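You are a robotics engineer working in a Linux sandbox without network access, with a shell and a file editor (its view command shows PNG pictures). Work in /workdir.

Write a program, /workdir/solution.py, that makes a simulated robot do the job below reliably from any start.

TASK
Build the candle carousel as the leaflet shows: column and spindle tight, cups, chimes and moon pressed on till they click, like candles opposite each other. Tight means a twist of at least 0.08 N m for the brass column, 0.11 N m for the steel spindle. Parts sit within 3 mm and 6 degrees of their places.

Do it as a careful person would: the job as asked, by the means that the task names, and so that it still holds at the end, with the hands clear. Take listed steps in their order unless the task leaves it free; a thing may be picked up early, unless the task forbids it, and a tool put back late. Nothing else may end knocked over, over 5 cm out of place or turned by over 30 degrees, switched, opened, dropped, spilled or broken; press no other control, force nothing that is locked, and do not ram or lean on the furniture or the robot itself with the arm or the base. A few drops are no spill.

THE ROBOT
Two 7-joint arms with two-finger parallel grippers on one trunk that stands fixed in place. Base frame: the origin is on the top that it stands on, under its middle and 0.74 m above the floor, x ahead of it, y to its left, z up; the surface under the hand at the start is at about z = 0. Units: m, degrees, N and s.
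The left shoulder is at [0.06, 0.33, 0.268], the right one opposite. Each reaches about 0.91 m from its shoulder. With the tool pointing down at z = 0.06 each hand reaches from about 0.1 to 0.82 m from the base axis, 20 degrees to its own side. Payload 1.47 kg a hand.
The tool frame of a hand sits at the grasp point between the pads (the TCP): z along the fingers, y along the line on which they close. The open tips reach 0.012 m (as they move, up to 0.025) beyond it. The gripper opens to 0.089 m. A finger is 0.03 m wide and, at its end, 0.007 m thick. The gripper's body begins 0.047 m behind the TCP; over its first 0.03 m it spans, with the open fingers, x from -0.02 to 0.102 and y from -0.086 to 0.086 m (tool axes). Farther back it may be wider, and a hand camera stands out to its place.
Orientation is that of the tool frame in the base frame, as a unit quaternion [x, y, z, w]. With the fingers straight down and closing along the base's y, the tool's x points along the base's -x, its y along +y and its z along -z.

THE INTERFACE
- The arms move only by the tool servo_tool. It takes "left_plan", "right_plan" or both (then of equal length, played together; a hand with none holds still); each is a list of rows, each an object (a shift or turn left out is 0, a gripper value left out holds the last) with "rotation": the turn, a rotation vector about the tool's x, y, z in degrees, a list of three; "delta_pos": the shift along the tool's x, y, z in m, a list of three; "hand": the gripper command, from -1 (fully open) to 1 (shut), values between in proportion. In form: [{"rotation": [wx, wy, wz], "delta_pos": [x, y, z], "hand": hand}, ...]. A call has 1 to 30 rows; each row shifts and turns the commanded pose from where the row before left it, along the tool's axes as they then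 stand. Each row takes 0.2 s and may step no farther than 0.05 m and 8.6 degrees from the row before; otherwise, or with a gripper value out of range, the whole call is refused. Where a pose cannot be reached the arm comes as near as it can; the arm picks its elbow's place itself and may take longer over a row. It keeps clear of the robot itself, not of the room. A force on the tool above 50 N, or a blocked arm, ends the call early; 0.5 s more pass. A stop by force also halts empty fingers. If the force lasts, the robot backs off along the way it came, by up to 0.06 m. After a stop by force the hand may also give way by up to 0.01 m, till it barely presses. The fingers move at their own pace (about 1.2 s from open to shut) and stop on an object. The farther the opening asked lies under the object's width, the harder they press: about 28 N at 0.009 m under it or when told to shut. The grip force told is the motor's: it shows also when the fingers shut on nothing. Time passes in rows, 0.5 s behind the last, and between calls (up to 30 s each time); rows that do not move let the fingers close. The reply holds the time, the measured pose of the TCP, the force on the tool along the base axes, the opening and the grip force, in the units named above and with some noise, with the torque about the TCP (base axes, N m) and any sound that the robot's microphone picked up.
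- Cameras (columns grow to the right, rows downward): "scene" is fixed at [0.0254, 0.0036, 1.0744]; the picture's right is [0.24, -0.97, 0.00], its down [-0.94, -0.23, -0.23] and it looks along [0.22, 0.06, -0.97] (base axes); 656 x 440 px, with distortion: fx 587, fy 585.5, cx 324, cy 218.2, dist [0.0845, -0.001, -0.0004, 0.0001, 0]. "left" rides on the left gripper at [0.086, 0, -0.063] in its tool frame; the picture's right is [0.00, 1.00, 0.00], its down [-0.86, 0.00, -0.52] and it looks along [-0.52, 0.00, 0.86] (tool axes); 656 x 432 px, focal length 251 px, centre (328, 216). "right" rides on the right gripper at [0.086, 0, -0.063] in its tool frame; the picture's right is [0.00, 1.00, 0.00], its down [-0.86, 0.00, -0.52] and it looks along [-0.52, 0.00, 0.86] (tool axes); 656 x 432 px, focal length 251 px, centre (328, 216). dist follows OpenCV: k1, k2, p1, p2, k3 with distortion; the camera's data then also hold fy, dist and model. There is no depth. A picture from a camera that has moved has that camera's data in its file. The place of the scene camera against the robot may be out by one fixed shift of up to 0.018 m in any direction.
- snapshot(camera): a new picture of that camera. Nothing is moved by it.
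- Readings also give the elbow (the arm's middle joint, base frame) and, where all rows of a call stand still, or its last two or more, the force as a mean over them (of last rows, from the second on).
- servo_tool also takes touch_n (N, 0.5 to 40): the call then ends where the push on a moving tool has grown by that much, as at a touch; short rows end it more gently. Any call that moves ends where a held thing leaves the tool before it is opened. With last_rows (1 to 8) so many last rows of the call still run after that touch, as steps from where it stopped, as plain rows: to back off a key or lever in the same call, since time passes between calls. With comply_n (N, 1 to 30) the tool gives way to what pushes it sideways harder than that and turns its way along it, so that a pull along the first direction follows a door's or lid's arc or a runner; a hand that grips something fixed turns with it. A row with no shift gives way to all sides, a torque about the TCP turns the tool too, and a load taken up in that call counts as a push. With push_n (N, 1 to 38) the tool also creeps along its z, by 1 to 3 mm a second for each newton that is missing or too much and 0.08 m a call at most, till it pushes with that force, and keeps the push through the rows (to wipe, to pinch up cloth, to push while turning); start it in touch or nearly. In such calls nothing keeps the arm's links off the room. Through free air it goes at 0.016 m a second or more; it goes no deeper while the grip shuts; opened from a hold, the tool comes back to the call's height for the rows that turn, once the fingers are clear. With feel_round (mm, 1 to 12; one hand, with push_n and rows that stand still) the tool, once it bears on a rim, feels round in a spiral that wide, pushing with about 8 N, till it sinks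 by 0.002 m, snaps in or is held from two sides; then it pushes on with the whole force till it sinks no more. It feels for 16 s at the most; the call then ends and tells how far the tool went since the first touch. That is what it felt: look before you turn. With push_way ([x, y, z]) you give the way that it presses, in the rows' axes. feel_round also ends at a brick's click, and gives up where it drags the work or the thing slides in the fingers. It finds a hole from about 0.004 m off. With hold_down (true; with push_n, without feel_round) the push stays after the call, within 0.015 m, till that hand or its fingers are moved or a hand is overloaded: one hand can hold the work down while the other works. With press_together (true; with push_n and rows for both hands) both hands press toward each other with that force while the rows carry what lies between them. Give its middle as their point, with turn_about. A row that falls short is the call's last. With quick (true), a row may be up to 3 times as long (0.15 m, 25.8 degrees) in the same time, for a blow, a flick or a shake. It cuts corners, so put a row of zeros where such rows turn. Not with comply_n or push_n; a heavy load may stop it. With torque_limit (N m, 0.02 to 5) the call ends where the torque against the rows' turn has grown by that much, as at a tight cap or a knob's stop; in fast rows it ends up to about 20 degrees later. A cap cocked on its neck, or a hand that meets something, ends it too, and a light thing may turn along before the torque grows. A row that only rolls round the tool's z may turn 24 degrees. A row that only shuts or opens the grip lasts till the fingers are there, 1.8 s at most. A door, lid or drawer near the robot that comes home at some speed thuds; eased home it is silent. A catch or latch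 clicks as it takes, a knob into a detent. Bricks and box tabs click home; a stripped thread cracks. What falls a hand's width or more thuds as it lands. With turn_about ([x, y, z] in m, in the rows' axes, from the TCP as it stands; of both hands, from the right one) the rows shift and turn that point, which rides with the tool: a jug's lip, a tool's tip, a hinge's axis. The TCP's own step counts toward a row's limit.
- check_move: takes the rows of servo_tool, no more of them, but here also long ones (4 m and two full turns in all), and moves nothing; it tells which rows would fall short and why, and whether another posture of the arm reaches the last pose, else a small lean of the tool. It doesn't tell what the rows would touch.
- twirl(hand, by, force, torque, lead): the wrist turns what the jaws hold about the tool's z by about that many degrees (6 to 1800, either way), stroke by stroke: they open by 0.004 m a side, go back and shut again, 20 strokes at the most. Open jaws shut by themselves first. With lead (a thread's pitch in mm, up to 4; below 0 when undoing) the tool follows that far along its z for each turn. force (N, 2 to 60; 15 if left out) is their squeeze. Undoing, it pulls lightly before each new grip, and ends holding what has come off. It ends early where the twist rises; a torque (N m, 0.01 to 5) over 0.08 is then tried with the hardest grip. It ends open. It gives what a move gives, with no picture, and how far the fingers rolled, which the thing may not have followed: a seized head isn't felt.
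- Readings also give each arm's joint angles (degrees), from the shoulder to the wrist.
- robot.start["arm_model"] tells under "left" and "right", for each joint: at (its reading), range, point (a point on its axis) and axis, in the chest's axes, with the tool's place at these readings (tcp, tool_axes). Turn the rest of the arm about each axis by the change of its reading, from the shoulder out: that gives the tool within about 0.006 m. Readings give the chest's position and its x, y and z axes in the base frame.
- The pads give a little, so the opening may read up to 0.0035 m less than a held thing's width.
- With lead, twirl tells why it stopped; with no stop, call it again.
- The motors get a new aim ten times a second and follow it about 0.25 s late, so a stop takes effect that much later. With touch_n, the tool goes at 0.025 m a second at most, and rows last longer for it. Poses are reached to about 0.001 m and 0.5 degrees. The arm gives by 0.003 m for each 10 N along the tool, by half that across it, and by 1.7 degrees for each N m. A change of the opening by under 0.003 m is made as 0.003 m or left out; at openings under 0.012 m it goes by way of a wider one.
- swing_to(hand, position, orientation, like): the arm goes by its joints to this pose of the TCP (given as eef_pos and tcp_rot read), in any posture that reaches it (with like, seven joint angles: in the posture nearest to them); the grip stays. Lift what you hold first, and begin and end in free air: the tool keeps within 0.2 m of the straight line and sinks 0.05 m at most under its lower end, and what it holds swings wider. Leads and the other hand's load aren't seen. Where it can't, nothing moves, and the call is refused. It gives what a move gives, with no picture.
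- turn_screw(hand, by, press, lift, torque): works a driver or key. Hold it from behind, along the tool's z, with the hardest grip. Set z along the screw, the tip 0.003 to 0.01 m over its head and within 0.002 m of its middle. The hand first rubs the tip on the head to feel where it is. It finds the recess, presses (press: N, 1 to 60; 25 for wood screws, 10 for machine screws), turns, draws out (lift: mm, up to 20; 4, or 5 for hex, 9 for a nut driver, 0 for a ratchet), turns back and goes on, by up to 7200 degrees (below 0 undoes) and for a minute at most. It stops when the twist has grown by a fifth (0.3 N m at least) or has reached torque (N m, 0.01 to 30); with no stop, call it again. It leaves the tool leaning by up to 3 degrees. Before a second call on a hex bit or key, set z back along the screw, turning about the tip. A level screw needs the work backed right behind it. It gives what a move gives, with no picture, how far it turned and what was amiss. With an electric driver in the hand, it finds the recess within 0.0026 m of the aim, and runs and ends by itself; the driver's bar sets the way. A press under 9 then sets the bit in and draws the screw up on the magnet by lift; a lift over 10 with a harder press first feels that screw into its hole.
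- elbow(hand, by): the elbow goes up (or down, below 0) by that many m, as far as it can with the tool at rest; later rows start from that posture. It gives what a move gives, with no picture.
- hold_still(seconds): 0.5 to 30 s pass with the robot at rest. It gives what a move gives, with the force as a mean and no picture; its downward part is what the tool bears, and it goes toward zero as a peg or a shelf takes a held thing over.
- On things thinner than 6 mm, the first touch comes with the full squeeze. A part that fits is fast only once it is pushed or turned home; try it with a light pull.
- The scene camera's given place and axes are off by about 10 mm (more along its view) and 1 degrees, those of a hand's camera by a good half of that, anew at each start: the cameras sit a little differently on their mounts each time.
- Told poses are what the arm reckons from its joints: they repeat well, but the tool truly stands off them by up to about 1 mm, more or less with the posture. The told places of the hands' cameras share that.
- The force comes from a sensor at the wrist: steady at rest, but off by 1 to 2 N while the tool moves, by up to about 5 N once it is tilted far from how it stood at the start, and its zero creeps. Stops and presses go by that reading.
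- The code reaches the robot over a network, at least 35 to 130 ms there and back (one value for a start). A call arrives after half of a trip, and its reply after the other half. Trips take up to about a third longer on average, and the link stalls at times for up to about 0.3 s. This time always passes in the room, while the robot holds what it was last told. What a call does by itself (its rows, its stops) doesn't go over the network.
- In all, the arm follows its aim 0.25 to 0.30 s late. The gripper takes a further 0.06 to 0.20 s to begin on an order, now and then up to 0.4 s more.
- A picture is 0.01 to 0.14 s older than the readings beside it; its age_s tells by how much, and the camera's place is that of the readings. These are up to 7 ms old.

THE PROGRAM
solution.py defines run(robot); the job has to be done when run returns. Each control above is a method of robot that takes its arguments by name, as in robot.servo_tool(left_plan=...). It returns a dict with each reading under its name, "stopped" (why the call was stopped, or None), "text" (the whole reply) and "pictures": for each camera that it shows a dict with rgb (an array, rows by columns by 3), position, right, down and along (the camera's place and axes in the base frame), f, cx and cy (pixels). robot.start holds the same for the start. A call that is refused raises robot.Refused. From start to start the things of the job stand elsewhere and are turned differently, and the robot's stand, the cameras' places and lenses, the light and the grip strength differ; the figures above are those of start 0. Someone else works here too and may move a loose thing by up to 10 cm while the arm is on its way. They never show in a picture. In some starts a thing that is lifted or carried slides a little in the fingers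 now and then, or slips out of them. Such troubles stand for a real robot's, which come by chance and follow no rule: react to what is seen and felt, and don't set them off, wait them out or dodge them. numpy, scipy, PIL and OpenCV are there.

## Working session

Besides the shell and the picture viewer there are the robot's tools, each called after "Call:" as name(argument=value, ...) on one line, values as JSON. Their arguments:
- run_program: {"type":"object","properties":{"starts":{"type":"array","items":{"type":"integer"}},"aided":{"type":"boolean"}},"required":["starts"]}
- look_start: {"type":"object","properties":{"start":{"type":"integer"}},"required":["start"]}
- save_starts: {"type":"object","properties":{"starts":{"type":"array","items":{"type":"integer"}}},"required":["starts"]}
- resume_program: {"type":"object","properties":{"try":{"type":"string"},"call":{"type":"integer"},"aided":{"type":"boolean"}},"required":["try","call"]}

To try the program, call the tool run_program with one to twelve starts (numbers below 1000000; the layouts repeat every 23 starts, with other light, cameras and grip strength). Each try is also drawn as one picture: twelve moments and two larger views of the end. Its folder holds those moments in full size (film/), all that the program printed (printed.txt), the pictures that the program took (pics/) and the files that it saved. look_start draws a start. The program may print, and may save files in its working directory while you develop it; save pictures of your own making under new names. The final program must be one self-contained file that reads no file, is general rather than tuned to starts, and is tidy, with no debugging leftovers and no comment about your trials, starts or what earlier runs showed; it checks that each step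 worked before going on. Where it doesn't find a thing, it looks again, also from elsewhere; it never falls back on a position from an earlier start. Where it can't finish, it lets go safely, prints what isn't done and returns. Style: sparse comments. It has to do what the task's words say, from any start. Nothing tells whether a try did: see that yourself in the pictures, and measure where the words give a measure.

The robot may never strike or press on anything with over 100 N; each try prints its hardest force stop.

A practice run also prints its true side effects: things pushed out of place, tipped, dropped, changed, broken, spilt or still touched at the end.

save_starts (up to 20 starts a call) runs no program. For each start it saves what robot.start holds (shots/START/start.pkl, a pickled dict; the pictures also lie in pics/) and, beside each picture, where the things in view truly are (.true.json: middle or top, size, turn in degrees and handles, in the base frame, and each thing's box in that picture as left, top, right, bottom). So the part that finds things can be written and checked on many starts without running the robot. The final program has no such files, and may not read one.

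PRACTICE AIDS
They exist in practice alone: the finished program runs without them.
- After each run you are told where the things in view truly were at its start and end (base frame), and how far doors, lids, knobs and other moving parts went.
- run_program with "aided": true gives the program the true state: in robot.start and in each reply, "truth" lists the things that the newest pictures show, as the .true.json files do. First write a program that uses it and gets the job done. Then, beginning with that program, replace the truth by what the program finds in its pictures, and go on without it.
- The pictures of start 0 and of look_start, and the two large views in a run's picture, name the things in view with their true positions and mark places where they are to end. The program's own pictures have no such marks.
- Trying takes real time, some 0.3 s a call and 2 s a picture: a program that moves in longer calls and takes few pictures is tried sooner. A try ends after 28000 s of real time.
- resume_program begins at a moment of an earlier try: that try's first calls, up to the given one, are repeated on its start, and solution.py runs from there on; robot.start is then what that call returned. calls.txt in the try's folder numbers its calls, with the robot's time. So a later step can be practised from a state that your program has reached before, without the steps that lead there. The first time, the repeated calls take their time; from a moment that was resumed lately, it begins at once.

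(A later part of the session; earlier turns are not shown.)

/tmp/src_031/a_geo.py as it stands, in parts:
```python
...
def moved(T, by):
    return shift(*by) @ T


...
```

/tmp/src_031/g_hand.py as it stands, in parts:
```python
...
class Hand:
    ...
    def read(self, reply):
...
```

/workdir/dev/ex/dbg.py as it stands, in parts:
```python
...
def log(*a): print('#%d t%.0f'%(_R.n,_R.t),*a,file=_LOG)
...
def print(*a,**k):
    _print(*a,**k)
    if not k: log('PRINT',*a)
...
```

Call:
run_program(starts=[1,20,44,22,25,29,30,31,32,33,38,39], aided=true)

```text
start 1: the program ran to its end; ended at 1754 s after 1106 calls; force stops 0; side effects: none; picture: runs/031_start1/film.png
truly, at the start (base frame, m): carousel base middle [0.294, 0.037, 0.013], turned 124.0 degrees; purple spell candle middle [0.249, 0.358, 0.054], turned -88.0 degrees; white spell candle middle [0.319, 0.36, 0.054], turned -88.0 degrees; purple spell candle middle [0.388, 0.363, 0.054], turned -88.0 degrees; white spell candle middle [0.458, 0.365, 0.054], turned -88.0 degrees; bell bar middle [0.16, -0.207, 0.01], turned -54.0 degrees; rotor hub middle [0.425, -0.169, 0.035], turned -96.0 degrees; rotor vane middle [0.196, -0.358, 0.014], turned -48.0 degrees; rotor vane middle [0.302, -0.323, 0.02], turned -90.0 degrees; rotor vane middle [0.36, -0.323, 0.02], turned -90.0 degrees; rotor vane middle [0.465, -0.387, 0.01], turned 167.0 degrees; rotor vane middle [0.477, -0.229, 0.018], turned 180.0 degrees; candle cup middle [0.251, 0.283, 0.032], turned -88.0 degrees; candle cup middle [0.321, 0.285, 0.032], turned -88.0 degrees; candle cup middle [0.391, 0.288, 0.032], turned -88.0 degrees; candle cup middle [0.461, 0.29, 0.032], turned -88.0 degrees
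truly, at the end (base frame, m): carousel base middle [0.294, 0.037, 0.013], turned 124.0 degrees; purple spell candle middle [0.351, 0.026, 0.077], turned -57.0 degrees; white spell candle middle [0.282, -0.02, 0.077], turned -160.0 degrees; purple spell candle middle [0.237, 0.049, 0.077], turned 174.0 degrees; white spell candle middle [0.306, 0.094, 0.077], turned 174.0 degrees; bell bar middle [0.294, 0.037, 0.099], turned 124.0 degrees; rotor hub middle [0.294, 0.037, 0.175], turned -68.0 degrees; rotor vane middle [0.346, 0.025, 0.175], turned -14.0 degrees; rotor vane middle [0.245, 0.018, 0.18], turned -158.0 degrees; rotor vane middle [0.298, -0.016, 0.178], turned -86.0 degrees; rotor vane middle [0.323, 0.083, 0.176], turned 58.0 degrees; rotor vane middle [0.26, 0.078, 0.179], turned 130.0 degrees; candle cup middle [0.282, -0.019, 0.028], turned -112.0 degrees; candle cup middle [0.305, 0.094, 0.028], turned 4.0 degrees; candle cup middle [0.237, 0.049, 0.028], turned 170.0 degrees; candle cup middle [0.351, 0.026, 0.028], turned 12.0 degrees
Trouble: the vane had to be drawn into the open.
Trouble: the vane had to be drawn into the open.
Trouble: the vane had to be drawn into the open.
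The carousel is built.
end: unfitted 0 calls 1102 t 1754 wall 2537 cpu 210

start 20: the program ran to its end; ended at 1895 s after 1227 calls; force stops 0; side effects: none; picture: runs/031_start20/film.png
truly, at the start (base frame, m): carousel base middle [0.339, -0.151, 0.013], turned 79.0 degrees; purple spell candle middle [0.254, 0.213, 0.054], turned -91.0 degrees; white spell candle middle [0.324, 0.211, 0.054], turned -91.0 degrees; purple spell candle middle [0.394, 0.21, 0.054], turned -91.0 degrees; white spell candle middle [0.464, 0.208, 0.054], turned -91.0 degrees; bell bar middle [0.179, -0.341, 0.01], turned -114.0 degrees; rotor hub middle [0.4, -0.382, 0.035], turned 86.0 degrees; rotor vane middle [0.083, -0.432, 0.01], turned -83.0 degrees; rotor vane middle [0.287, -0.504, 0.018], turned 59.0 degrees; rotor vane middle [0.358, -0.507, 0.018], turned 64.0 degrees; rotor vane middle [0.418, -0.473, 0.02], turned -90.0 degrees; rotor vane middle [0.476, -0.473, 0.02], turned -90.0 degrees; candle cup middle [0.252, 0.138, 0.032], turned -91.0 degrees; candle cup middle [0.322, 0.136, 0.032], turned -91.0 degrees; candle cup middle [0.392, 0.135, 0.032], turned -91.0 degrees; candle cup middle [0.462, 0.133, 0.032], turned -91.0 degrees
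truly, at the end (base frame, m): carousel base middle [0.339, -0.15, 0.013], turned 80.0 degrees; purple spell candle middle [0.306, -0.103, 0.077], turned 165.0 degrees; white spell candle middle [0.291, -0.184, 0.077], turned 174.0 degrees; purple spell candle middle [0.372, -0.198, 0.077], turned -129.0 degrees; white spell candle middle [0.387, -0.118, 0.077], turned 9.0 degrees; bell bar middle [0.339, -0.15, 0.099], turned -100.0 degrees; rotor hub middle [0.339, -0.151, 0.175], turned 114.0 degrees; rotor vane middle [0.313, -0.197, 0.177], turned -120.0 degrees; rotor vane middle [0.333, -0.098, 0.178], turned 96.0 degrees; rotor vane middle [0.375, -0.19, 0.177], turned -48.0 degrees; rotor vane middle [0.287, -0.14, 0.178], turned 168.0 degrees; rotor vane middle [0.387, -0.129, 0.177], turned 24.0 degrees; candle cup middle [0.372, -0.198, 0.028], turned -46.0 degrees; candle cup middle [0.386, -0.118, 0.028], turned -2.0 degrees; candle cup middle [0.306, -0.103, 0.028], turned -159.0 degrees; candle cup middle [0.291, -0.183, 0.028], turned 167.0 degrees
Trouble: the bar has to be laid down anew.
Trouble: the vane slipped out of the fingers.
Trouble: the fingers met something on their way to the vane.
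Trouble: the fingers met something on their way to the vane.
The carousel is built.
end: unfitted 0 calls 1216 t 1895 wall 2653 cpu 200

start 44: the program ran to its end; ended at 1919 s after 1174 calls; force stops 0; side effects: none; picture: runs/031_start44/film.png
truly, at the start (base frame, m): carousel base middle [0.357, 0.057, 0.013], turned 175.0 degrees; purple spell candle middle [0.201, 0.413, 0.054], turned -90.0 degrees; white spell candle middle [0.271, 0.414, 0.054], turned -90.0 degrees; purple spell candle middle [0.341, 0.414, 0.054], turned -90.0 degrees; white spell candle middle [0.411, 0.414, 0.054], turned -90.0 degrees; bell bar middle [0.119, -0.129, 0.01], turned -29.0 degrees; rotor hub middle [0.355, -0.134, 0.035], turned -90.0 degrees; rotor vane middle [0.017, -0.185, 0.01], turned 168.0 degrees; rotor vane middle [0.11, -0.181, 0.01], turned 167.0 degrees; rotor vane middle [0.31, -0.273, 0.02], turned -90.0 degrees; rotor vane middle [0.368, -0.273, 0.02], turned -90.0 degrees; rotor vane middle [0.426, -0.273, 0.02], turned -90.0 degrees; candle cup middle [0.202, 0.338, 0.032], turned -90.0 degrees; candle cup middle [0.272, 0.339, 0.032], turned -90.0 degrees; candle cup middle [0.342, 0.339, 0.032], turned -90.0 degrees; candle cup middle [0.412, 0.339, 0.032], turned -90.0 degrees
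truly, at the end (base frame, m): carousel base middle [0.357, 0.057, 0.013], turned 175.0 degrees; purple spell candle middle [0.401, 0.095, 0.077], turned -61.0 degrees; white spell candle middle [0.395, 0.013, 0.077], turned -105.0 degrees; purple spell candle middle [0.313, 0.02, 0.077], turned -173.0 degrees; white spell candle middle [0.32, 0.102, 0.077], turned 160.0 degrees; bell bar middle [0.358, 0.057, 0.099], turned -8.0 degrees; rotor hub middle [0.358, 0.057, 0.175], turned -97.0 degrees; rotor vane middle [0.335, 0.009, 0.178], turned -115.0 degrees; rotor vane middle [0.404, 0.083, 0.175], turned 29.0 degrees; rotor vane middle [0.305, 0.064, 0.18], turned 173.0 degrees; rotor vane middle [0.396, 0.021, 0.175], turned -43.0 degrees; rotor vane middle [0.348, 0.11, 0.178], turned 101.0 degrees; candle cup middle [0.313, 0.02, 0.028], turned 156.0 degrees; candle cup middle [0.401, 0.095, 0.028], turned 8.0 degrees; candle cup middle [0.32, 0.102, 0.028], turned -28.0 degrees; candle cup middle [0.395, 0.013, 0.028], turned -44.0 degrees
Trouble: the chime slipped out of the fingers.
Trouble: the hub is caught.
Trouble: the vane slipped out of the fingers.
The carousel is built.
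end: unfitted 0 calls 1152 t 1919 wall 2691 cpu 180

start 22: the program ran to its end; ended at 1549 s after 1018 calls; force stops 0; side effects: none; picture: runs/031_start22/film.png
truly, at the start (base frame, m): carousel base middle [0.329, 0.044, 0.013], turned 178.0 degrees; purple spell candle middle [0.255, 0.366, 0.054], turned -90.0 degrees; white spell candle middle [0.325, 0.366, 0.054], turned -90.0 degrees; purple spell candle middle [0.395, 0.366, 0.054], turned -90.0 degrees; white spell candle middle [0.465, 0.366, 0.054], turned -90.0 degrees; bell bar middle [0.194, -0.137, 0.021], turned 132.0 degrees; rotor hub middle [0.452, -0.146, 0.035], turned 123.0 degrees; rotor vane middle [0.221, -0.297, 0.014], turned -50.0 degrees; rotor vane middle [0.302, -0.323, 0.02], turned -90.0 degrees; rotor vane middle [0.36, -0.323, 0.02], turned -90.0 degrees; rotor vane middle [0.418, -0.323, 0.02], turned -90.0 degrees; rotor vane middle [0.476, -0.323, 0.02], turned -90.0 degrees; candle cup middle [0.255, 0.291, 0.032], turned -90.0 degrees; candle cup middle [0.325, 0.291, 0.032], turned -90.0 degrees; candle cup middle [0.395, 0.291, 0.032], turned -90.0 degrees; candle cup middle [0.465, 0.291, 0.032], turned -90.0 degrees
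truly, at the end (base frame, m): carousel base middle [0.329, 0.043, 0.013], turned 178.0 degrees; purple spell candle middle [0.287, 0.004, 0.077], turned 167.0 degrees; white spell candle middle [0.369, 0.001, 0.077], turned 176.0 degrees; purple spell candle middle [0.371, 0.083, 0.077], turned -2.0 degrees; white spell candle middle [0.289, 0.086, 0.077], turned -143.0 degrees; bell bar middle [0.328, 0.043, 0.099], turned 179.0 degrees; rotor hub middle [0.329, 0.043, 0.175], turned 130.0 degrees; rotor vane middle [0.276, 0.039, 0.178], turned -176.0 degrees; rotor vane middle [0.375, 0.015, 0.176], turned -32.0 degrees; rotor vane middle [0.37, 0.078, 0.177], turned 41.0 degrees; rotor vane middle [0.309, 0.093, 0.178], turned 113.0 degrees; rotor vane middle [0.317, -0.009, 0.177], turned -104.0 degrees; candle cup middle [0.368, 0.001, 0.028], turned -49.0 degrees; candle cup middle [0.287, 0.004, 0.028], turned -161.0 degrees; candle cup middle [0.371, 0.083, 0.028], turned -30.0 degrees; candle cup middle [0.289, 0.086, 0.028], turned -21.0 degrees
Trouble: the right hand fell short of its aim.
The carousel is built.
end: unfitted 0 calls 1012 t 1549 wall 2284 cpu 133

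start 25: the program ran to its end; ended at 1801 s after 1112 calls; force stops 0; side effects: none; picture: runs/031_start25/film.png
truly, at the start (base frame, m): carousel base middle [0.335, -0.08, 0.013], turned 13.0 degrees; purple spell candle middle [0.244, 0.282, 0.054], turned -87.0 degrees; white spell candle middle [0.314, 0.285, 0.054], turned -87.0 degrees; purple spell candle middle [0.384, 0.289, 0.054], turned -87.0 degrees; white spell candle middle [0.454, 0.292, 0.054], turned -87.0 degrees; bell bar middle [0.197, -0.24, 0.01], turned 64.0 degrees; rotor hub middle [0.402, -0.253, 0.035], turned 66.0 degrees; rotor vane middle [0.102, -0.488, 0.01], turned -114.0 degrees; rotor vane middle [0.302, -0.423, 0.02], turned -90.0 degrees; rotor vane middle [0.36, -0.423, 0.02], turned -90.0 degrees; rotor vane middle [0.418, -0.423, 0.02], turned -90.0 degrees; rotor vane middle [0.476, -0.423, 0.02], turned -90.0 degrees; candle cup middle [0.248, 0.207, 0.032], turned -87.0 degrees; candle cup middle [0.318, 0.21, 0.032], turned -87.0 degrees; candle cup middle [0.388, 0.214, 0.032], turned -87.0 degrees; candle cup middle [0.458, 0.217, 0.032], turned -87.0 degrees
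truly, at the end (base frame, m): carousel base middle [0.335, -0.08, 0.013], turned 13.0 degrees; purple spell candle middle [0.305, -0.13, 0.077], turned 161.0 degrees; white spell candle middle [0.384, -0.111, 0.077], turned -115.0 degrees; purple spell candle middle [0.365, -0.031, 0.077], turned -72.0 degrees; white spell candle middle [0.286, -0.05, 0.077], turned -76.0 degrees; bell bar middle [0.335, -0.08, 0.099], turned 14.0 degrees; rotor hub middle [0.335, -0.081, 0.175], turned 89.0 degrees; rotor vane middle [0.291, -0.111, 0.177], turned -145.0 degrees; rotor vane middle [0.353, -0.03, 0.178], turned 71.0 degrees; rotor vane middle [0.388, -0.082, 0.178], turned -1.0 degrees; rotor vane middle [0.293, -0.048, 0.178], turned 143.0 degrees; rotor vane middle [0.351, -0.132, 0.177], turned -73.0 degrees; candle cup middle [0.304, -0.13, 0.028], turned -94.0 degrees; candle cup middle [0.384, -0.111, 0.028], turned -9.0 degrees; candle cup middle [0.286, -0.05, 0.028], turned -6.0 degrees; candle cup middle [0.365, -0.031, 0.028], turned 145.0 degrees
Trouble: the cup slipped out of the fingers.
Trouble: the vane slipped out of the fingers.
Trouble: the right hand was stopped: stopped (right hand): the held thing left the tool; the commanded pose is now the measured one.
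The carousel is built.
end: unfitted 0 calls 1094 t 1801 wall 2543 cpu 167

start 29: the program ran to its end; ended at 2441 s after 1385 calls; force stops 0; side effects: none; picture: runs/031_start29/film.png
truly, at the start (base frame, m): carousel base middle [0.336, 0.032, 0.013], turned 53.0 degrees; purple spell candle middle [0.248, 0.372, 0.054], turned -90.0 degrees; white spell candle middle [0.318, 0.371, 0.054], turned -90.0 degrees; purple spell candle middle [0.388, 0.371, 0.054], turned -90.0 degrees; white spell candle middle [0.458, 0.37, 0.054], turned -90.0 degrees; bell bar middle [0.25, -0.199, 0.028], turned -90.0 degrees; rotor hub middle [0.447, -0.123, 0.027], turned -130.0 degrees; rotor vane middle [0.101, -0.246, 0.01], turned -15.0 degrees; rotor vane middle [0.246, -0.352, 0.018], turned 108.0 degrees; rotor vane middle [0.36, -0.323, 0.02], turned -90.0 degrees; rotor vane middle [0.418, -0.323, 0.02], turned -90.0 degrees; rotor vane middle [0.476, -0.323, 0.02], turned -90.0 degrees; candle cup middle [0.247, 0.297, 0.032], turned -90.0 degrees; candle cup middle [0.317, 0.296, 0.032], turned -90.0 degrees; candle cup middle [0.387, 0.296, 0.032], turned -90.0 degrees; candle cup middle [0.457, 0.295, 0.032], turned -90.0 degrees
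truly, at the end (base frame, m): carousel base middle [0.336, 0.032, 0.013], turned 53.0 degrees; purple spell candle middle [0.279, 0.023, 0.077], turned 150.0 degrees; white spell candle middle [0.328, 0.089, 0.077], turned -161.0 degrees; purple spell candle middle [0.393, 0.04, 0.077], turned -161.0 degrees; white spell candle middle [0.344, -0.026, 0.077], turned -145.0 degrees; bell bar middle [0.336, 0.032, 0.099], turned -36.0 degrees; rotor hub middle [0.336, 0.032, 0.175], turned -113.0 degrees; rotor vane middle [0.099, -0.252, 0.01], turned -30.0 degrees; rotor vane middle [0.341, 0.085, 0.175], turned 85.0 degrees; rotor vane middle [0.287, 0.053, 0.178], turned 157.0 degrees; rotor vane middle [0.388, 0.043, 0.175], turned 12.0 degrees; rotor vane middle [0.364, -0.014, 0.178], turned -60.0 degrees; candle cup middle [0.393, 0.04, 0.028], turned 70.0 degrees; candle cup middle [0.279, 0.023, 0.028], turned 164.0 degrees; candle cup middle [0.328, 0.089, 0.028], turned 25.0 degrees; candle cup middle [0.344, -0.026, 0.028], turned -91.0 degrees
Trouble: the vane had to be drawn into the open.
Trouble: the vane had to be drawn into the open.
Trouble: the vane had to be drawn into the open.
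Trouble: the vane had to be drawn into the open.
Trouble: the vane had to be drawn into the open.
Trouble: the vane had to be drawn into the open.
Trouble: the vane had to be drawn into the open.
Trouble: the vane had to be drawn into the open.
Trouble: the vane lies where it can't be grasped.
Trouble: the vane lies where it can't be grasped.
Trouble: the vane lies where it can't be grasped.
Trouble: the vane lies where it can't be grasped.
Trouble: the vane lies where it can't be grasped.
Trouble: the vane lies where it can't be grasped.
Trouble: the vane lies where it can't be grasped.
ERR TimeoutError('troubles') [('run', 2561), ('run', 2416), ('build', 2404), ('advance', 2390), ('counted', 2556)]
end: unfitted 2 calls 1374 t 2441 wall 3421 cpu 516

start 30: the program ran to its end; ended at 1521 s after 997 calls; force stops 0; side effects: none; picture: runs/031_start30/film.png
truly, at the start (base frame, m): carousel base middle [0.287, 0.082, 0.013], turned -94.0 degrees; white spell candle middle [0.275, 0.416, 0.054], turned -90.0 degrees; purple spell candle middle [0.345, 0.416, 0.054], turned -90.0 degrees; white spell candle middle [0.415, 0.416, 0.054], turned -90.0 degrees; bell bar middle [0.179, -0.079, 0.024], turned -54.0 degrees; rotor hub middle [0.363, -0.153, 0.035], turned 157.0 degrees; rotor vane middle [0.064, -0.195, 0.01], turned 70.0 degrees; rotor vane middle [0.176, -0.184, 0.014], turned -2.0 degrees; rotor vane middle [0.31, -0.273, 0.02], turned -90.0 degrees; rotor vane middle [0.368, -0.273, 0.02], turned -90.0 degrees; rotor vane middle [0.426, -0.273, 0.02], turned -90.0 degrees; candle cup middle [0.275, 0.341, 0.032], turned -90.0 degrees; candle cup middle [0.345, 0.341, 0.032], turned -90.0 degrees; candle cup middle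 [0.415, 0.341, 0.032], turned -90.0 degrees; brass column middle [0.38, 0.261, 0.058], turned -90.0 degrees; steel spindle middle [0.27, 0.261, 0.044], turned -90.0 degrees
truly, at the end (base frame, m): carousel base middle [0.287, 0.082, 0.013], turned -94.0 degrees; purple spell candle middle [0.325, 0.039, 0.077], turned -139.0 degrees; white spell candle middle [0.243, 0.044, 0.077], turned -179.0 degrees; purple spell candle middle [0.25, 0.126, 0.077], turned -146.0 degrees; white spell candle middle [0.332, 0.12, 0.077], turned -168.0 degrees; bell bar middle [0.287, 0.083, 0.099], turned -93.0 degrees; rotor hub middle [0.287, 0.082, 0.175], turned 163.0 degrees; rotor vane middle [0.245, 0.05, 0.177], turned -143.0 degrees; rotor vane middle [0.341, 0.083, 0.177], turned 1.0 degrees; rotor vane middle [0.244, 0.113, 0.178], turned 145.0 degrees; rotor vane middle [0.303, 0.133, 0.178], turned 73.0 degrees; rotor vane middle [0.304, 0.032, 0.177], turned -71.0 degrees; candle cup middle [0.331, 0.12, 0.028], turned -114.0 degrees; candle cup middle [0.243, 0.045, 0.028], turned 12.0 degrees; candle cup middle [0.325, 0.038, 0.028], turned -7.0 degrees; candle cup middle [0.249, 0.126, 0.028], turned 11.0 degrees
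The carousel is built.
end: unfitted 0 calls 991 t 1521 wall 2238 cpu 146

start 31: the program ran to its end; ended at 1605 s after 1040 calls; force stops 0; side effects: none; picture: runs/031_start31/film.png
truly, at the start (base frame, m): carousel base middle [0.288, -0.128, 0.013], turned 89.0 degrees; purple spell candle middle [0.255, 0.266, 0.054], turned -90.0 degrees; white spell candle middle [0.325, 0.266, 0.054], turned -90.0 degrees; purple spell candle middle [0.395, 0.266, 0.054], turned -90.0 degrees; white spell candle middle [0.465, 0.266, 0.054], turned -90.0 degrees; bell bar middle [0.217, -0.325, 0.028], turned -115.0 degrees; rotor hub middle [0.389, -0.263, 0.035], turned 54.0 degrees; rotor vane middle [0.244, -0.423, 0.02], turned -90.0 degrees; rotor vane middle [0.119, -0.431, 0.01], turned -173.0 degrees; rotor vane middle [0.36, -0.423, 0.02], turned -90.0 degrees; rotor vane middle [0.418, -0.423, 0.02], turned -90.0 degrees; rotor vane middle [0.476, -0.423, 0.02], turned -90.0 degrees; candle cup middle [0.255, 0.191, 0.032], turned -90.0 degrees; candle cup middle [0.325, 0.191, 0.032], turned -90.0 degrees; candle cup middle [0.395, 0.191, 0.032], turned -90.0 degrees; candle cup middle [0.465, 0.191, 0.032], turned -90.0 degrees
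truly, at the end (base frame, m): carousel base middle [0.288, -0.128, 0.013], turned 89.0 degrees; purple spell candle middle [0.329, -0.088, 0.077], turned -22.0 degrees; white spell candle middle [0.248, -0.086, 0.077], turned -127.0 degrees; purple spell candle middle [0.246, -0.168, 0.077], turned -177.0 degrees; white spell candle middle [0.328, -0.17, 0.077], turned -135.0 degrees; bell bar middle [0.288, -0.128, 0.099], turned 180.0 degrees; rotor hub middle [0.288, -0.128, 0.175], turned 44.0 degrees; rotor vane middle [0.336, -0.105, 0.176], turned 26.0 degrees; rotor vane middle [0.281, -0.075, 0.178], turned 98.0 degrees; rotor vane middle [0.263, -0.175, 0.178], turned -118.0 degrees; rotor vane middle [0.325, -0.167, 0.176], turned -46.0 degrees; rotor vane middle [0.236, -0.119, 0.179], turned 170.0 degrees; candle cup middle [0.248, -0.086, 0.028], turned 159.0 degrees; candle cup middle [0.328, -0.17, 0.028], turned -63.0 degrees; candle cup middle [0.33, -0.088, 0.028], turned -21.0 degrees; candle cup middle [0.246, -0.168, 0.028], turned -21.0 degrees
Trouble: the bar isn't where it was.
Trouble: the vane had to be drawn into the open.
Trouble: the vane had to be drawn into the open.
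The carousel is built.
end: unfitted 0 calls 1033 t 1605 wall 2217 cpu 132

start 32: the program ran to its end; ended at 1461 s after 973 calls; force stops 0; side effects: none; picture: runs/031_start32/film.png
truly, at the start (base frame, m): carousel base middle [0.319, 0.023, 0.013], turned -144.0 degrees; purple spell candle middle [0.255, 0.366, 0.054], turned -90.0 degrees; white spell candle middle [0.325, 0.366, 0.054], turned -90.0 degrees; purple spell candle middle [0.395, 0.366, 0.054], turned -90.0 degrees; white spell candle middle [0.465, 0.366, 0.054], turned -90.0 degrees; bell bar middle [0.175, -0.2, 0.01], turned 133.0 degrees; rotor hub middle [0.421, -0.198, 0.035], turned -104.0 degrees; rotor vane middle [0.244, -0.323, 0.02], turned -90.0 degrees; rotor vane middle [0.302, -0.323, 0.02], turned -90.0 degrees; rotor vane middle [0.36, -0.323, 0.02], turned -90.0 degrees; rotor vane middle [0.418, -0.323, 0.02], turned -90.0 degrees; rotor vane middle [0.495, -0.374, 0.014], turned 84.0 degrees; candle cup middle [0.255, 0.291, 0.032], turned -90.0 degrees; candle cup middle [0.325, 0.291, 0.032], turned -90.0 degrees; candle cup middle [0.395, 0.291, 0.032], turned -90.0 degrees; candle cup middle [0.465, 0.291, 0.032], turned -90.0 degrees
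truly, at the end (base frame, m): carousel base middle [0.319, 0.023, 0.013], turned -144.0 degrees; purple spell candle middle [0.377, 0.014, 0.077], turned -21.0 degrees; white spell candle middle [0.31, -0.034, 0.077], turned -164.0 degrees; purple spell candle middle [0.262, 0.033, 0.077], turned -165.0 degrees; white spell candle middle [0.328, 0.081, 0.077], turned 176.0 degrees; bell bar middle [0.319, 0.024, 0.099], turned -54.0 degrees; rotor hub middle [0.319, 0.023, 0.175], turned -96.0 degrees; rotor vane middle [0.365, 0.05, 0.175], turned 30.0 degrees; rotor vane middle [0.359, -0.012, 0.176], turned -42.0 degrees; rotor vane middle [0.308, 0.075, 0.178], turned 102.0 degrees; rotor vane middle [0.298, -0.025, 0.178], turned -114.0 degrees; rotor vane middle [0.266, 0.029, 0.18], turned 174.0 degrees; candle cup middle [0.328, 0.081, 0.028], turned 30.0 degrees; candle cup middle [0.31, -0.034, 0.028], turned 178.0 degrees; candle cup middle [0.262, 0.033, 0.028], turned 172.0 degrees; candle cup middle [0.376, 0.014, 0.028], turned -81.0 degrees
The carousel is built.
end: unfitted 0 calls 971 t 1461 wall 2042 cpu 114

start 33: the program ran to its end; ended at 1624 s after 1026 calls; force stops 0; side effects: none; picture: runs/031_start33/film.png
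truly, at the start (base frame, m): carousel base middle [0.303, -0.074, 0.013], turned 148.0 degrees; purple spell candle middle [0.25, 0.271, 0.054], turned -90.0 degrees; white spell candle middle [0.32, 0.271, 0.054], turned -90.0 degrees; purple spell candle middle [0.39, 0.271, 0.054], turned -90.0 degrees; white spell candle middle [0.46, 0.271, 0.054], turned -90.0 degrees; bell bar middle [0.219, -0.285, 0.028], turned 135.0 degrees; rotor hub middle [0.465, -0.244, 0.035], turned -72.0 degrees; rotor vane middle [0.04, -0.443, 0.01], turned -33.0 degrees; rotor vane middle [0.299, -0.484, 0.013], turned -2.0 degrees; rotor vane middle [0.36, -0.423, 0.02], turned -90.0 degrees; rotor vane middle [0.418, -0.423, 0.02], turned -90.0 degrees; rotor vane middle [0.508, -0.391, 0.014], turned 98.0 degrees; candle cup middle [0.25, 0.196, 0.032], turned -90.0 degrees; candle cup middle [0.32, 0.196, 0.032], turned -90.0 degrees; candle cup middle [0.39, 0.196, 0.032], turned -90.0 degrees; candle cup middle [0.46, 0.196, 0.032], turned -90.0 degrees
truly, at the end (base frame, m): carousel base middle [0.303, -0.074, 0.013], turned 148.0 degrees; purple spell candle middle [0.247, -0.087, 0.077], turned 164.0 degrees; white spell candle middle [0.316, -0.13, 0.077], turned -157.0 degrees; purple spell candle middle [0.36, -0.061, 0.077], turned -14.0 degrees; white spell candle middle [0.29, -0.017, 0.077], turned -69.0 degrees; bell bar middle [0.303, -0.073, 0.099], turned 146.0 degrees; rotor hub middle [0.304, -0.074, 0.175], turned -79.0 degrees; rotor vane middle [0.278, -0.027, 0.178], turned 119.0 degrees; rotor vane middle [0.297, -0.127, 0.177], turned -97.0 degrees; rotor vane middle [0.352, -0.096, 0.177], turned -25.0 degrees; rotor vane middle [0.251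, -0.084, 0.178], turned -169.0 degrees; rotor vane middle [0.34, -0.035, 0.177], turned 47.0 degrees; candle cup middle [0.247, -0.086, 0.028], turned -98.0 degrees; candle cup middle [0.316, -0.13, 0.028], turned -158.0 degrees; candle cup middle [0.36, -0.061, 0.028], turned 22.0 degrees; candle cup middle [0.29, -0.017, 0.028], turned 113.0 degrees
The carousel is built.
end: unfitted 0 calls 1023 t 1624 wall 2344 cpu 159

start 38: the program ran to its end; ended at 1744 s after 1095 calls; force stops 0; side effects: none; picture: runs/031_start38/film.png
truly, at the start (base frame, m): carousel base middle [0.31, 0.022, 0.013], turned -155.0 degrees; purple spell candle middle [0.255, 0.366, 0.054], turned -90.0 degrees; white spell candle middle [0.325, 0.366, 0.054], turned -90.0 degrees; purple spell candle middle [0.395, 0.366, 0.054], turned -90.0 degrees; white spell candle middle [0.465, 0.366, 0.054], turned -90.0 degrees; bell bar middle [0.159, -0.161, 0.01], turned -61.0 degrees; rotor hub middle [0.401, -0.233, 0.035], turned -103.0 degrees; rotor vane middle [0.197, -0.347, 0.01], turned 80.0 degrees; rotor vane middle [0.3, -0.34, 0.02], turned -90.0 degrees; rotor vane middle [0.358, -0.34, 0.02], turned -90.0 degrees; rotor vane middle [0.416, -0.34, 0.02], turned -90.0 degrees; rotor vane middle [0.481, -0.31, 0.018], turned 172.0 degrees; candle cup middle [0.255, 0.291, 0.032], turned -90.0 degrees; candle cup middle [0.325, 0.291, 0.032], turned -90.0 degrees; candle cup middle [0.395, 0.291, 0.032], turned -90.0 degrees; candle cup middle [0.465, 0.291, 0.032], turned -90.0 degrees
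truly, at the end (base frame, m): carousel base middle [0.31, 0.022, 0.013], turned -155.0 degrees; purple spell candle middle [0.364, 0.003, 0.077], turned -45.0 degrees; white spell candle middle [0.291, -0.033, 0.077], turned -169.0 degrees; purple spell candle middle [0.255, 0.042, 0.077], turned 147.0 degrees; white spell candle middle [0.33, 0.077, 0.077], turned -19.0 degrees; bell bar middle [0.31, 0.023, 0.099], turned -65.0 degrees; rotor hub middle [0.31, 0.022, 0.175], turned -76.0 degrees; rotor vane middle [0.282, 0.067, 0.178], turned 122.0 degrees; rotor vane middle [0.307, -0.031, 0.176], turned -94.0 degrees; rotor vane middle [0.36, 0.002, 0.177], turned -22.0 degrees; rotor vane middle [0.344, 0.063, 0.178], turned 50.0 degrees; rotor vane middle [0.259, 0.009, 0.177], turned -166.0 degrees; candle cup middle [0.29, -0.032, 0.028], turned -118.0 degrees; candle cup middle [0.329, 0.077, 0.028], turned -1.0 degrees; candle cup middle [0.365, 0.003, 0.028], turned -156.0 degrees; candle cup middle [0.255, 0.042, 0.028], turned -169.0 degrees
The carousel is built.
end: unfitted 0 calls 1089 t 1744 wall 2604 cpu 243

start 39: the program ran to its end; ended at 1666 s after 1059 calls; force stops 0; side effects: none; picture: runs/031_start39/film.png
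truly, at the start (base frame, m): carousel base middle [0.353, 0.087, 0.013], turned -102.0 degrees; purple spell candle middle [0.197, 0.433, 0.054], turned -90.0 degrees; white spell candle middle [0.267, 0.433, 0.054], turned -90.0 degrees; purple spell candle middle [0.337, 0.434, 0.054], turned -90.0 degrees; white spell candle middle [0.407, 0.434, 0.054], turned -90.0 degrees; bell bar middle [0.178, -0.112, 0.028], turned -159.0 degrees; rotor hub middle [0.333, -0.073, 0.024], turned -71.0 degrees; rotor vane middle [0.028, -0.177, 0.01], turned 86.0 degrees; rotor vane middle [0.186, -0.311, 0.019], turned 139.0 degrees; rotor vane middle [0.31, -0.273, 0.02], turned -90.0 degrees; rotor vane middle [0.368, -0.273, 0.02], turned -90.0 degrees; rotor vane middle [0.426, -0.273, 0.02], turned -90.0 degrees; candle cup middle [0.198, 0.358, 0.032], turned -90.0 degrees; candle cup middle [0.268, 0.358, 0.032], turned -90.0 degrees; candle cup middle [0.338, 0.359, 0.032], turned -90.0 degrees; candle cup middle [0.408, 0.359, 0.032], turned -90.0 degrees
truly, at the end (base frame, m): carousel base middle [0.353, 0.087, 0.013], turned -102.0 degrees; purple spell candle middle [0.401, 0.119, 0.077], turned -64.0 degrees; white spell candle middle [0.384, 0.038, 0.077], turned -150.0 degrees; purple spell candle middle [0.304, 0.055, 0.077], turned 43.0 degrees; white spell candle middle [0.321, 0.136, 0.077], turned -128.0 degrees; bell bar middle [0.353, 0.087, 0.099], turned 169.0 degrees; rotor hub middle [0.353, 0.087, 0.175], turned -85.0 degrees; rotor vane middle [0.393, 0.122, 0.177], turned 41.0 degrees; rotor vane middle [0.332, 0.136, 0.179], turned 113.0 degrees; rotor vane middle [0.3, 0.082, 0.179], turned -175.0 degrees; rotor vane middle [0.341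, 0.035, 0.177], turned -103.0 degrees; rotor vane middle [0.398, 0.059, 0.176], turned -31.0 degrees; candle cup middle [0.304, 0.055, 0.028], turned 137.0 degrees; candle cup middle [0.384, 0.038, 0.028], turned -99.0 degrees; candle cup middle [0.321, 0.136, 0.028], turned 149.0 degrees; candle cup middle [0.401, 0.119, 0.028], turned 6.0 degrees
The carousel is built.
end: unfitted 0 calls 1040 t 1666 wall 2452 cpu 176
```

```bash
cd /workdir; for s in 29 1 31; do echo "== $s"; python3 - <<EOF
import re
L=open('/workdir/runs/031_start$s/log.txt').read().split('\n')
n=0
for i,l in enumerate(L):
    if '> drag' in l:
        n+=1
        prev=[x for x in L[:i] if '< inspect' in x][-1]
        print(re.sub(r' moved.*?\] ','',prev)[:130])
        if n<=3:
            for x in L[i+1:i+9]:
                if 'servo' in x and 'o 0' in x or 'o 1.' in x: print('    ',x[:125].replace('  . servo',''))
                if 'PRINT' in x: break
EOF
done
```

```text
== 29
#822 t1260 < inspect 2 views m0.65 -> [68.2 -238.9 2.6] y-25.6 t90.2 m0.68TRUE d[-0.2 -0.7 -0.6] y-15.0 t90 cpu 1.1
     #824 t1277  r [ 520.  -330.2  440.2] F [0.  0.1 0.7] Mz 0.03 o 0.0 
     #826 t1281  r [ 187.9 -220.8  120.5] F [0.  0.1 0.5] Mz 0.03 o 0.0 
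     #827 t1284  r [ 132.1 -235.9   38.5] F [ 0.1 -0.1  0.4] Mz 0.01 o 0.0 
     #828 t1286  r [ 132.8 -236.    28.9] F [ 0.1 -0.2  0.8] Mz 0.01 o 0.0 
     #829 t1287  r [ 132.3 -236.2   36.4] F [-0.1 -0.1  0.6] Mz 0.02 o 0.0 
     #830 t1289  r [ 187.7 -220.3  118.5] F [0.2 0.  0.5] Mz 0.03 o 0.0 
#874 t1359 < inspect 2 views m0.68 -> [68.5 -237.7 3.1] y-28.5 t89.5 m0.70TRUE d[-0.4 -0.1 -0.1] y-18.0 t90 cpu 1.0
     #876 t1376  r [ 519.7 -329.7  439.7] F [-0.1 -0.   0.5] Mz 0.01 o 0.0 
     #878 t1380  r [ 180.4 -209.3  121.7] F [ 0.1 -0.2  0.4] Mz 0.00 o 0.0 
     #879 t1383  r [ 130.9 -238.    39.7] F [ 0.1 -0.2  0.4] Mz 0.02 o 0.0 
     #880 t1386  r [ 131.1 -237.9   29. ] F [ 0.  -0.2  0.6] Mz 0.02 o 0.0 
     #881 t1386  r [ 130.7 -238.1   36.3] F [ 0.1 -0.1  0.3] Mz 0.01 o 0.0 
     #882 t1388  r [ 181.  -209.1  118.8] F [0.4 0.2 0.5] Mz 0.03 o 0.0 
#900 t1424 < inspect 2 views m0.70 -> [68.5 -236.0 3.1] y-30.5 t90.1 m0.66TRUE d[-0.8 -1.  -0.5] y-19.0 t90 cpu 1.0
     #904 t1448  l [300.1 320.2 300.2] F [-0.2 -0.5 -0.5] Mz -0.01 o 0.0 
     #906 t1452  l [  79.4 -222.4   43.9] F [-0.1 -0.2 -0.5] Mz -0.02 o 0.0 
     #907 t1453  l [  79.5 -222.1   44. ] F [-0.1 -0.1 -0.6] Mz -0.03 o 0.0 
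     #908 t1455  l [  79.9 -222.    36.8] F [-0.2 -0.2 -0.8] Mz -0.01 o 0.0  !! stopped in row 8 (left hand): TOUCH; 
     #909 t1460  l [  80.2 -173.9   28.5] F [-0.5 -1.7  2.8] Mz 0.00 o 0.0 
     #910 t1461  l [  79.5 -171.8   34.6] F [-0.2 -0.8 -0.4] Mz -0.05 o 0.0 
     #911 t1462  l [  79.2 -171.8  104.4] F [-0.4 -0.2 -0.8] Mz -0.01 o 0.0 
#1005 t1617 < inspect 2 views m0.70 -> [69.0 -236.6 2.8] y-29.3 t89.8 m0.70TRUE d[-0.  -0.5 -0.4] y-18.0 t90 
#1061 t1718 < inspect 2 views m0.70 -> [68.7 -236.2 2.6] y-30.3 t90.3 m0.71TRUE d[-0.5 -0.5 -0.5] y-19.0 t90 
#1083 t1776 < inspect 2 views m0.71 -> [69.0 -234.0 3.0] y-32.8 t90.1 m0.64TRUE d[ 0.2 -0.  -0.5] y-21.0 t90 
#1164 t1947 < inspect 2 views m0.68 -> [69.0 -234.5 2.8] y-31.3 t90.4 m0.67TRUE d[-0.4 -0.5 -0.4] y-20.0 t90 cpu 1.5
#1197 t2022 < inspect 2 views m0.67 -> [68.9 -233.6 3.0] y-32.6 t90.2 m0.70TRUE d[ 0.3 -0.3 -0.2] y-22.0 t90 cpu 1.7
== 1
#915 t1407 < inspect 2 views m0.61 -> [496.5 -395.0 2.7] y155.5 t89.1 m0.55TRUE d[-1.2 -0.7 -0.5] y167.0 t90 cpu 1.6
     #917 t1415  r [ 445.1 -399.3  105.1] F [ 0.3 -0.   0. ] Mz 0.00 o 0.0 
     #919 t1419  r [ 501.4 -402.4   37.8] F [0.4 0.1 0. ] Mz 0.00 o 0.0 
     #920 t1420  r [ 501.4 -402.4   38. ] F [ 0.4  0.1 -0.3] Mz -0.01 o 0.0 
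     #921 t1422  r [ 501.8 -402.7   32.5] F [0.3 0.  0.3] Mz 0.00 o 0.0  !! stopped in row 7 (right hand): TOUCH; 
     #922 t1427  r [ 501.4 -452.3   24.1] F [0.7 1.4 2.4] Mz -0.02 o 0.0 
     #923 t1428  r [ 500.6 -452.1   30.4] F [ 0.3  0.  -0.3] Mz -0.01 o 0.0 
#942 t1464 < inspect 2 views m0.54 -> [495.7 -395.9 2.4] y158.8 t89.6 m0.52TRUE d[-1.3 -0.4 -1. ] y170.0 t90 cpu 1.5
     #943 t1470  r [ 442.6 -394.9  104.3] F [0.3 0.  0.1] Mz -0.01 o 0.0 
     #945 t1475  r [ 492.7 -404.2   41.3] F [ 0.5 -0.1 -0.2] Mz -0.01 o 0.0 
     #946 t1476  r [ 492.6 -404.1   41.6] F [ 0.5 -0.1 -0.2] Mz -0.01 o 0.0 
     #947 t1477  r [ 492.9 -404.2   37.1] F [ 0.1 -0.3  2.5] Mz 0.01 o 0.0  !! stopped in row 5 (right hand): TOUCH; 
     #948 t1482  r [ 492.4 -453.7   24.1] F [0.  1.4 2.9] Mz -0.02 o 0.0 
     #949 t1483  r [ 491.8 -454.2   30.3] F [ 0.3  0.1 -0.4] Mz -0.01 o 0.0 
     #950 t1484  r [ 491.4 -453.8  100.3] F [ 0.2  0.2 -0.4] Mz -0.01 o 0.0 
#957 t1496 < inspect 2 views m0.52 -> [495.6 -396.9 3.0] y161.5 t86.9 m0.60TRUE d[-0.7 -0.7 -1.3] y171.0 t90 cpu 1.7
     #958 t1502  r [ 493.3 -464.9  103.7] F [ 0.1 -0.3 -0.5] Mz -0.02 o 0.0 
     #959 t1503  r [ 493.6 -465.   104.7] F [ 0.2 -0.2 -0.3] Mz -0.01 o 0.0 
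     #962 t1512  r [ 500.4 -404.3   38.4] F [ 0.3 -0.1  0. ] Mz -0.01 o 0.0 
     #963 t1513  r [ 500.4 -404.4   38.4] F [ 0.2 -0.1 -0. ] Mz -0.01 o 0.0 
     #964 t1515  r [ 500.5 -404.6   32.3] F [0.1 0.1 0.3] Mz -0.01 o 0.0  !! stopped in row 7 (right hand): TOUCH; 
     #965 t1520  r [ 500.  -455.1   24.1] F [-0.1  0.9  2.4] Mz -0.03 o 0.0 
== 31
#879 t1322 < inspect 2 views m0.71 -> [152.5 -427.0 3.3] y175.9 t89.4 m0.72TRUE d[ 0.3 -0.3 -0.2] y-173.0 t90 
     #882 t1339  r [ 520.2 -330.   440. ] F [ 0.4 -0.7 -0.3] Mz 0.01 o 0.0 
     #885 t1345  r [ 160.3 -430.8   39.1] F [ 0.2 -1.  -0.2] Mz 0.01 o 0.0 
     #886 t1346  r [ 160.3 -431.2   39.2] F [ 0.1 -0.8 -0.1] Mz 0.01 o 0.0 
     #887 t1348  r [ 160.3 -431.    32.4] F [ 0.8 -0.1  0.2] Mz 0.01 o 0.0  !! stopped in row 7 (right hand): TOUCH; 
     #888 t1353  r [ 141.6 -477.    33.4] F [1.7 0.8 3.8] Mz 0.01 o 0.0 
     #889 t1354  r [ 141.4 -477.2   40.3] F [ 0.2 -0.6 -0.5] Mz 0.01 o 0.0 
#898 t1370 < inspect 2 views m0.72 -> [137.1 -458.5 3.0] y178.0 t90.5 m0.70TRUE d[ 0.2 -0.5 -0.2] y-171.0 t90 
     #900 t1385  r [ 520.1 -329.8  439.7] F [ 0.5 -0.6 -0.5] Mz 0.02 o 0.0 
     #904 t1394  r [ 135.4 -447.9   38.6] F [ 0.2 -0.5 -0.3] Mz 0.01 o 0.0 
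     #905 t1395  r [ 135.5 -448.    38.8] F [ 0.4 -0.5 -0.5] Mz 0.01 o 0.0 
     #906 t1397  r [ 136.6 -447.8   31.5] F [ 0.5 -0.3 -0.5] Mz 0.02 o 0.0  !! stopped in row 7 (right hand): TOUCH; 
     #907 t1400  r [ 117.5 -448.3   31.5] F [ 2.4 -0.2  3. ] Mz 0.04 o 0.0 
```

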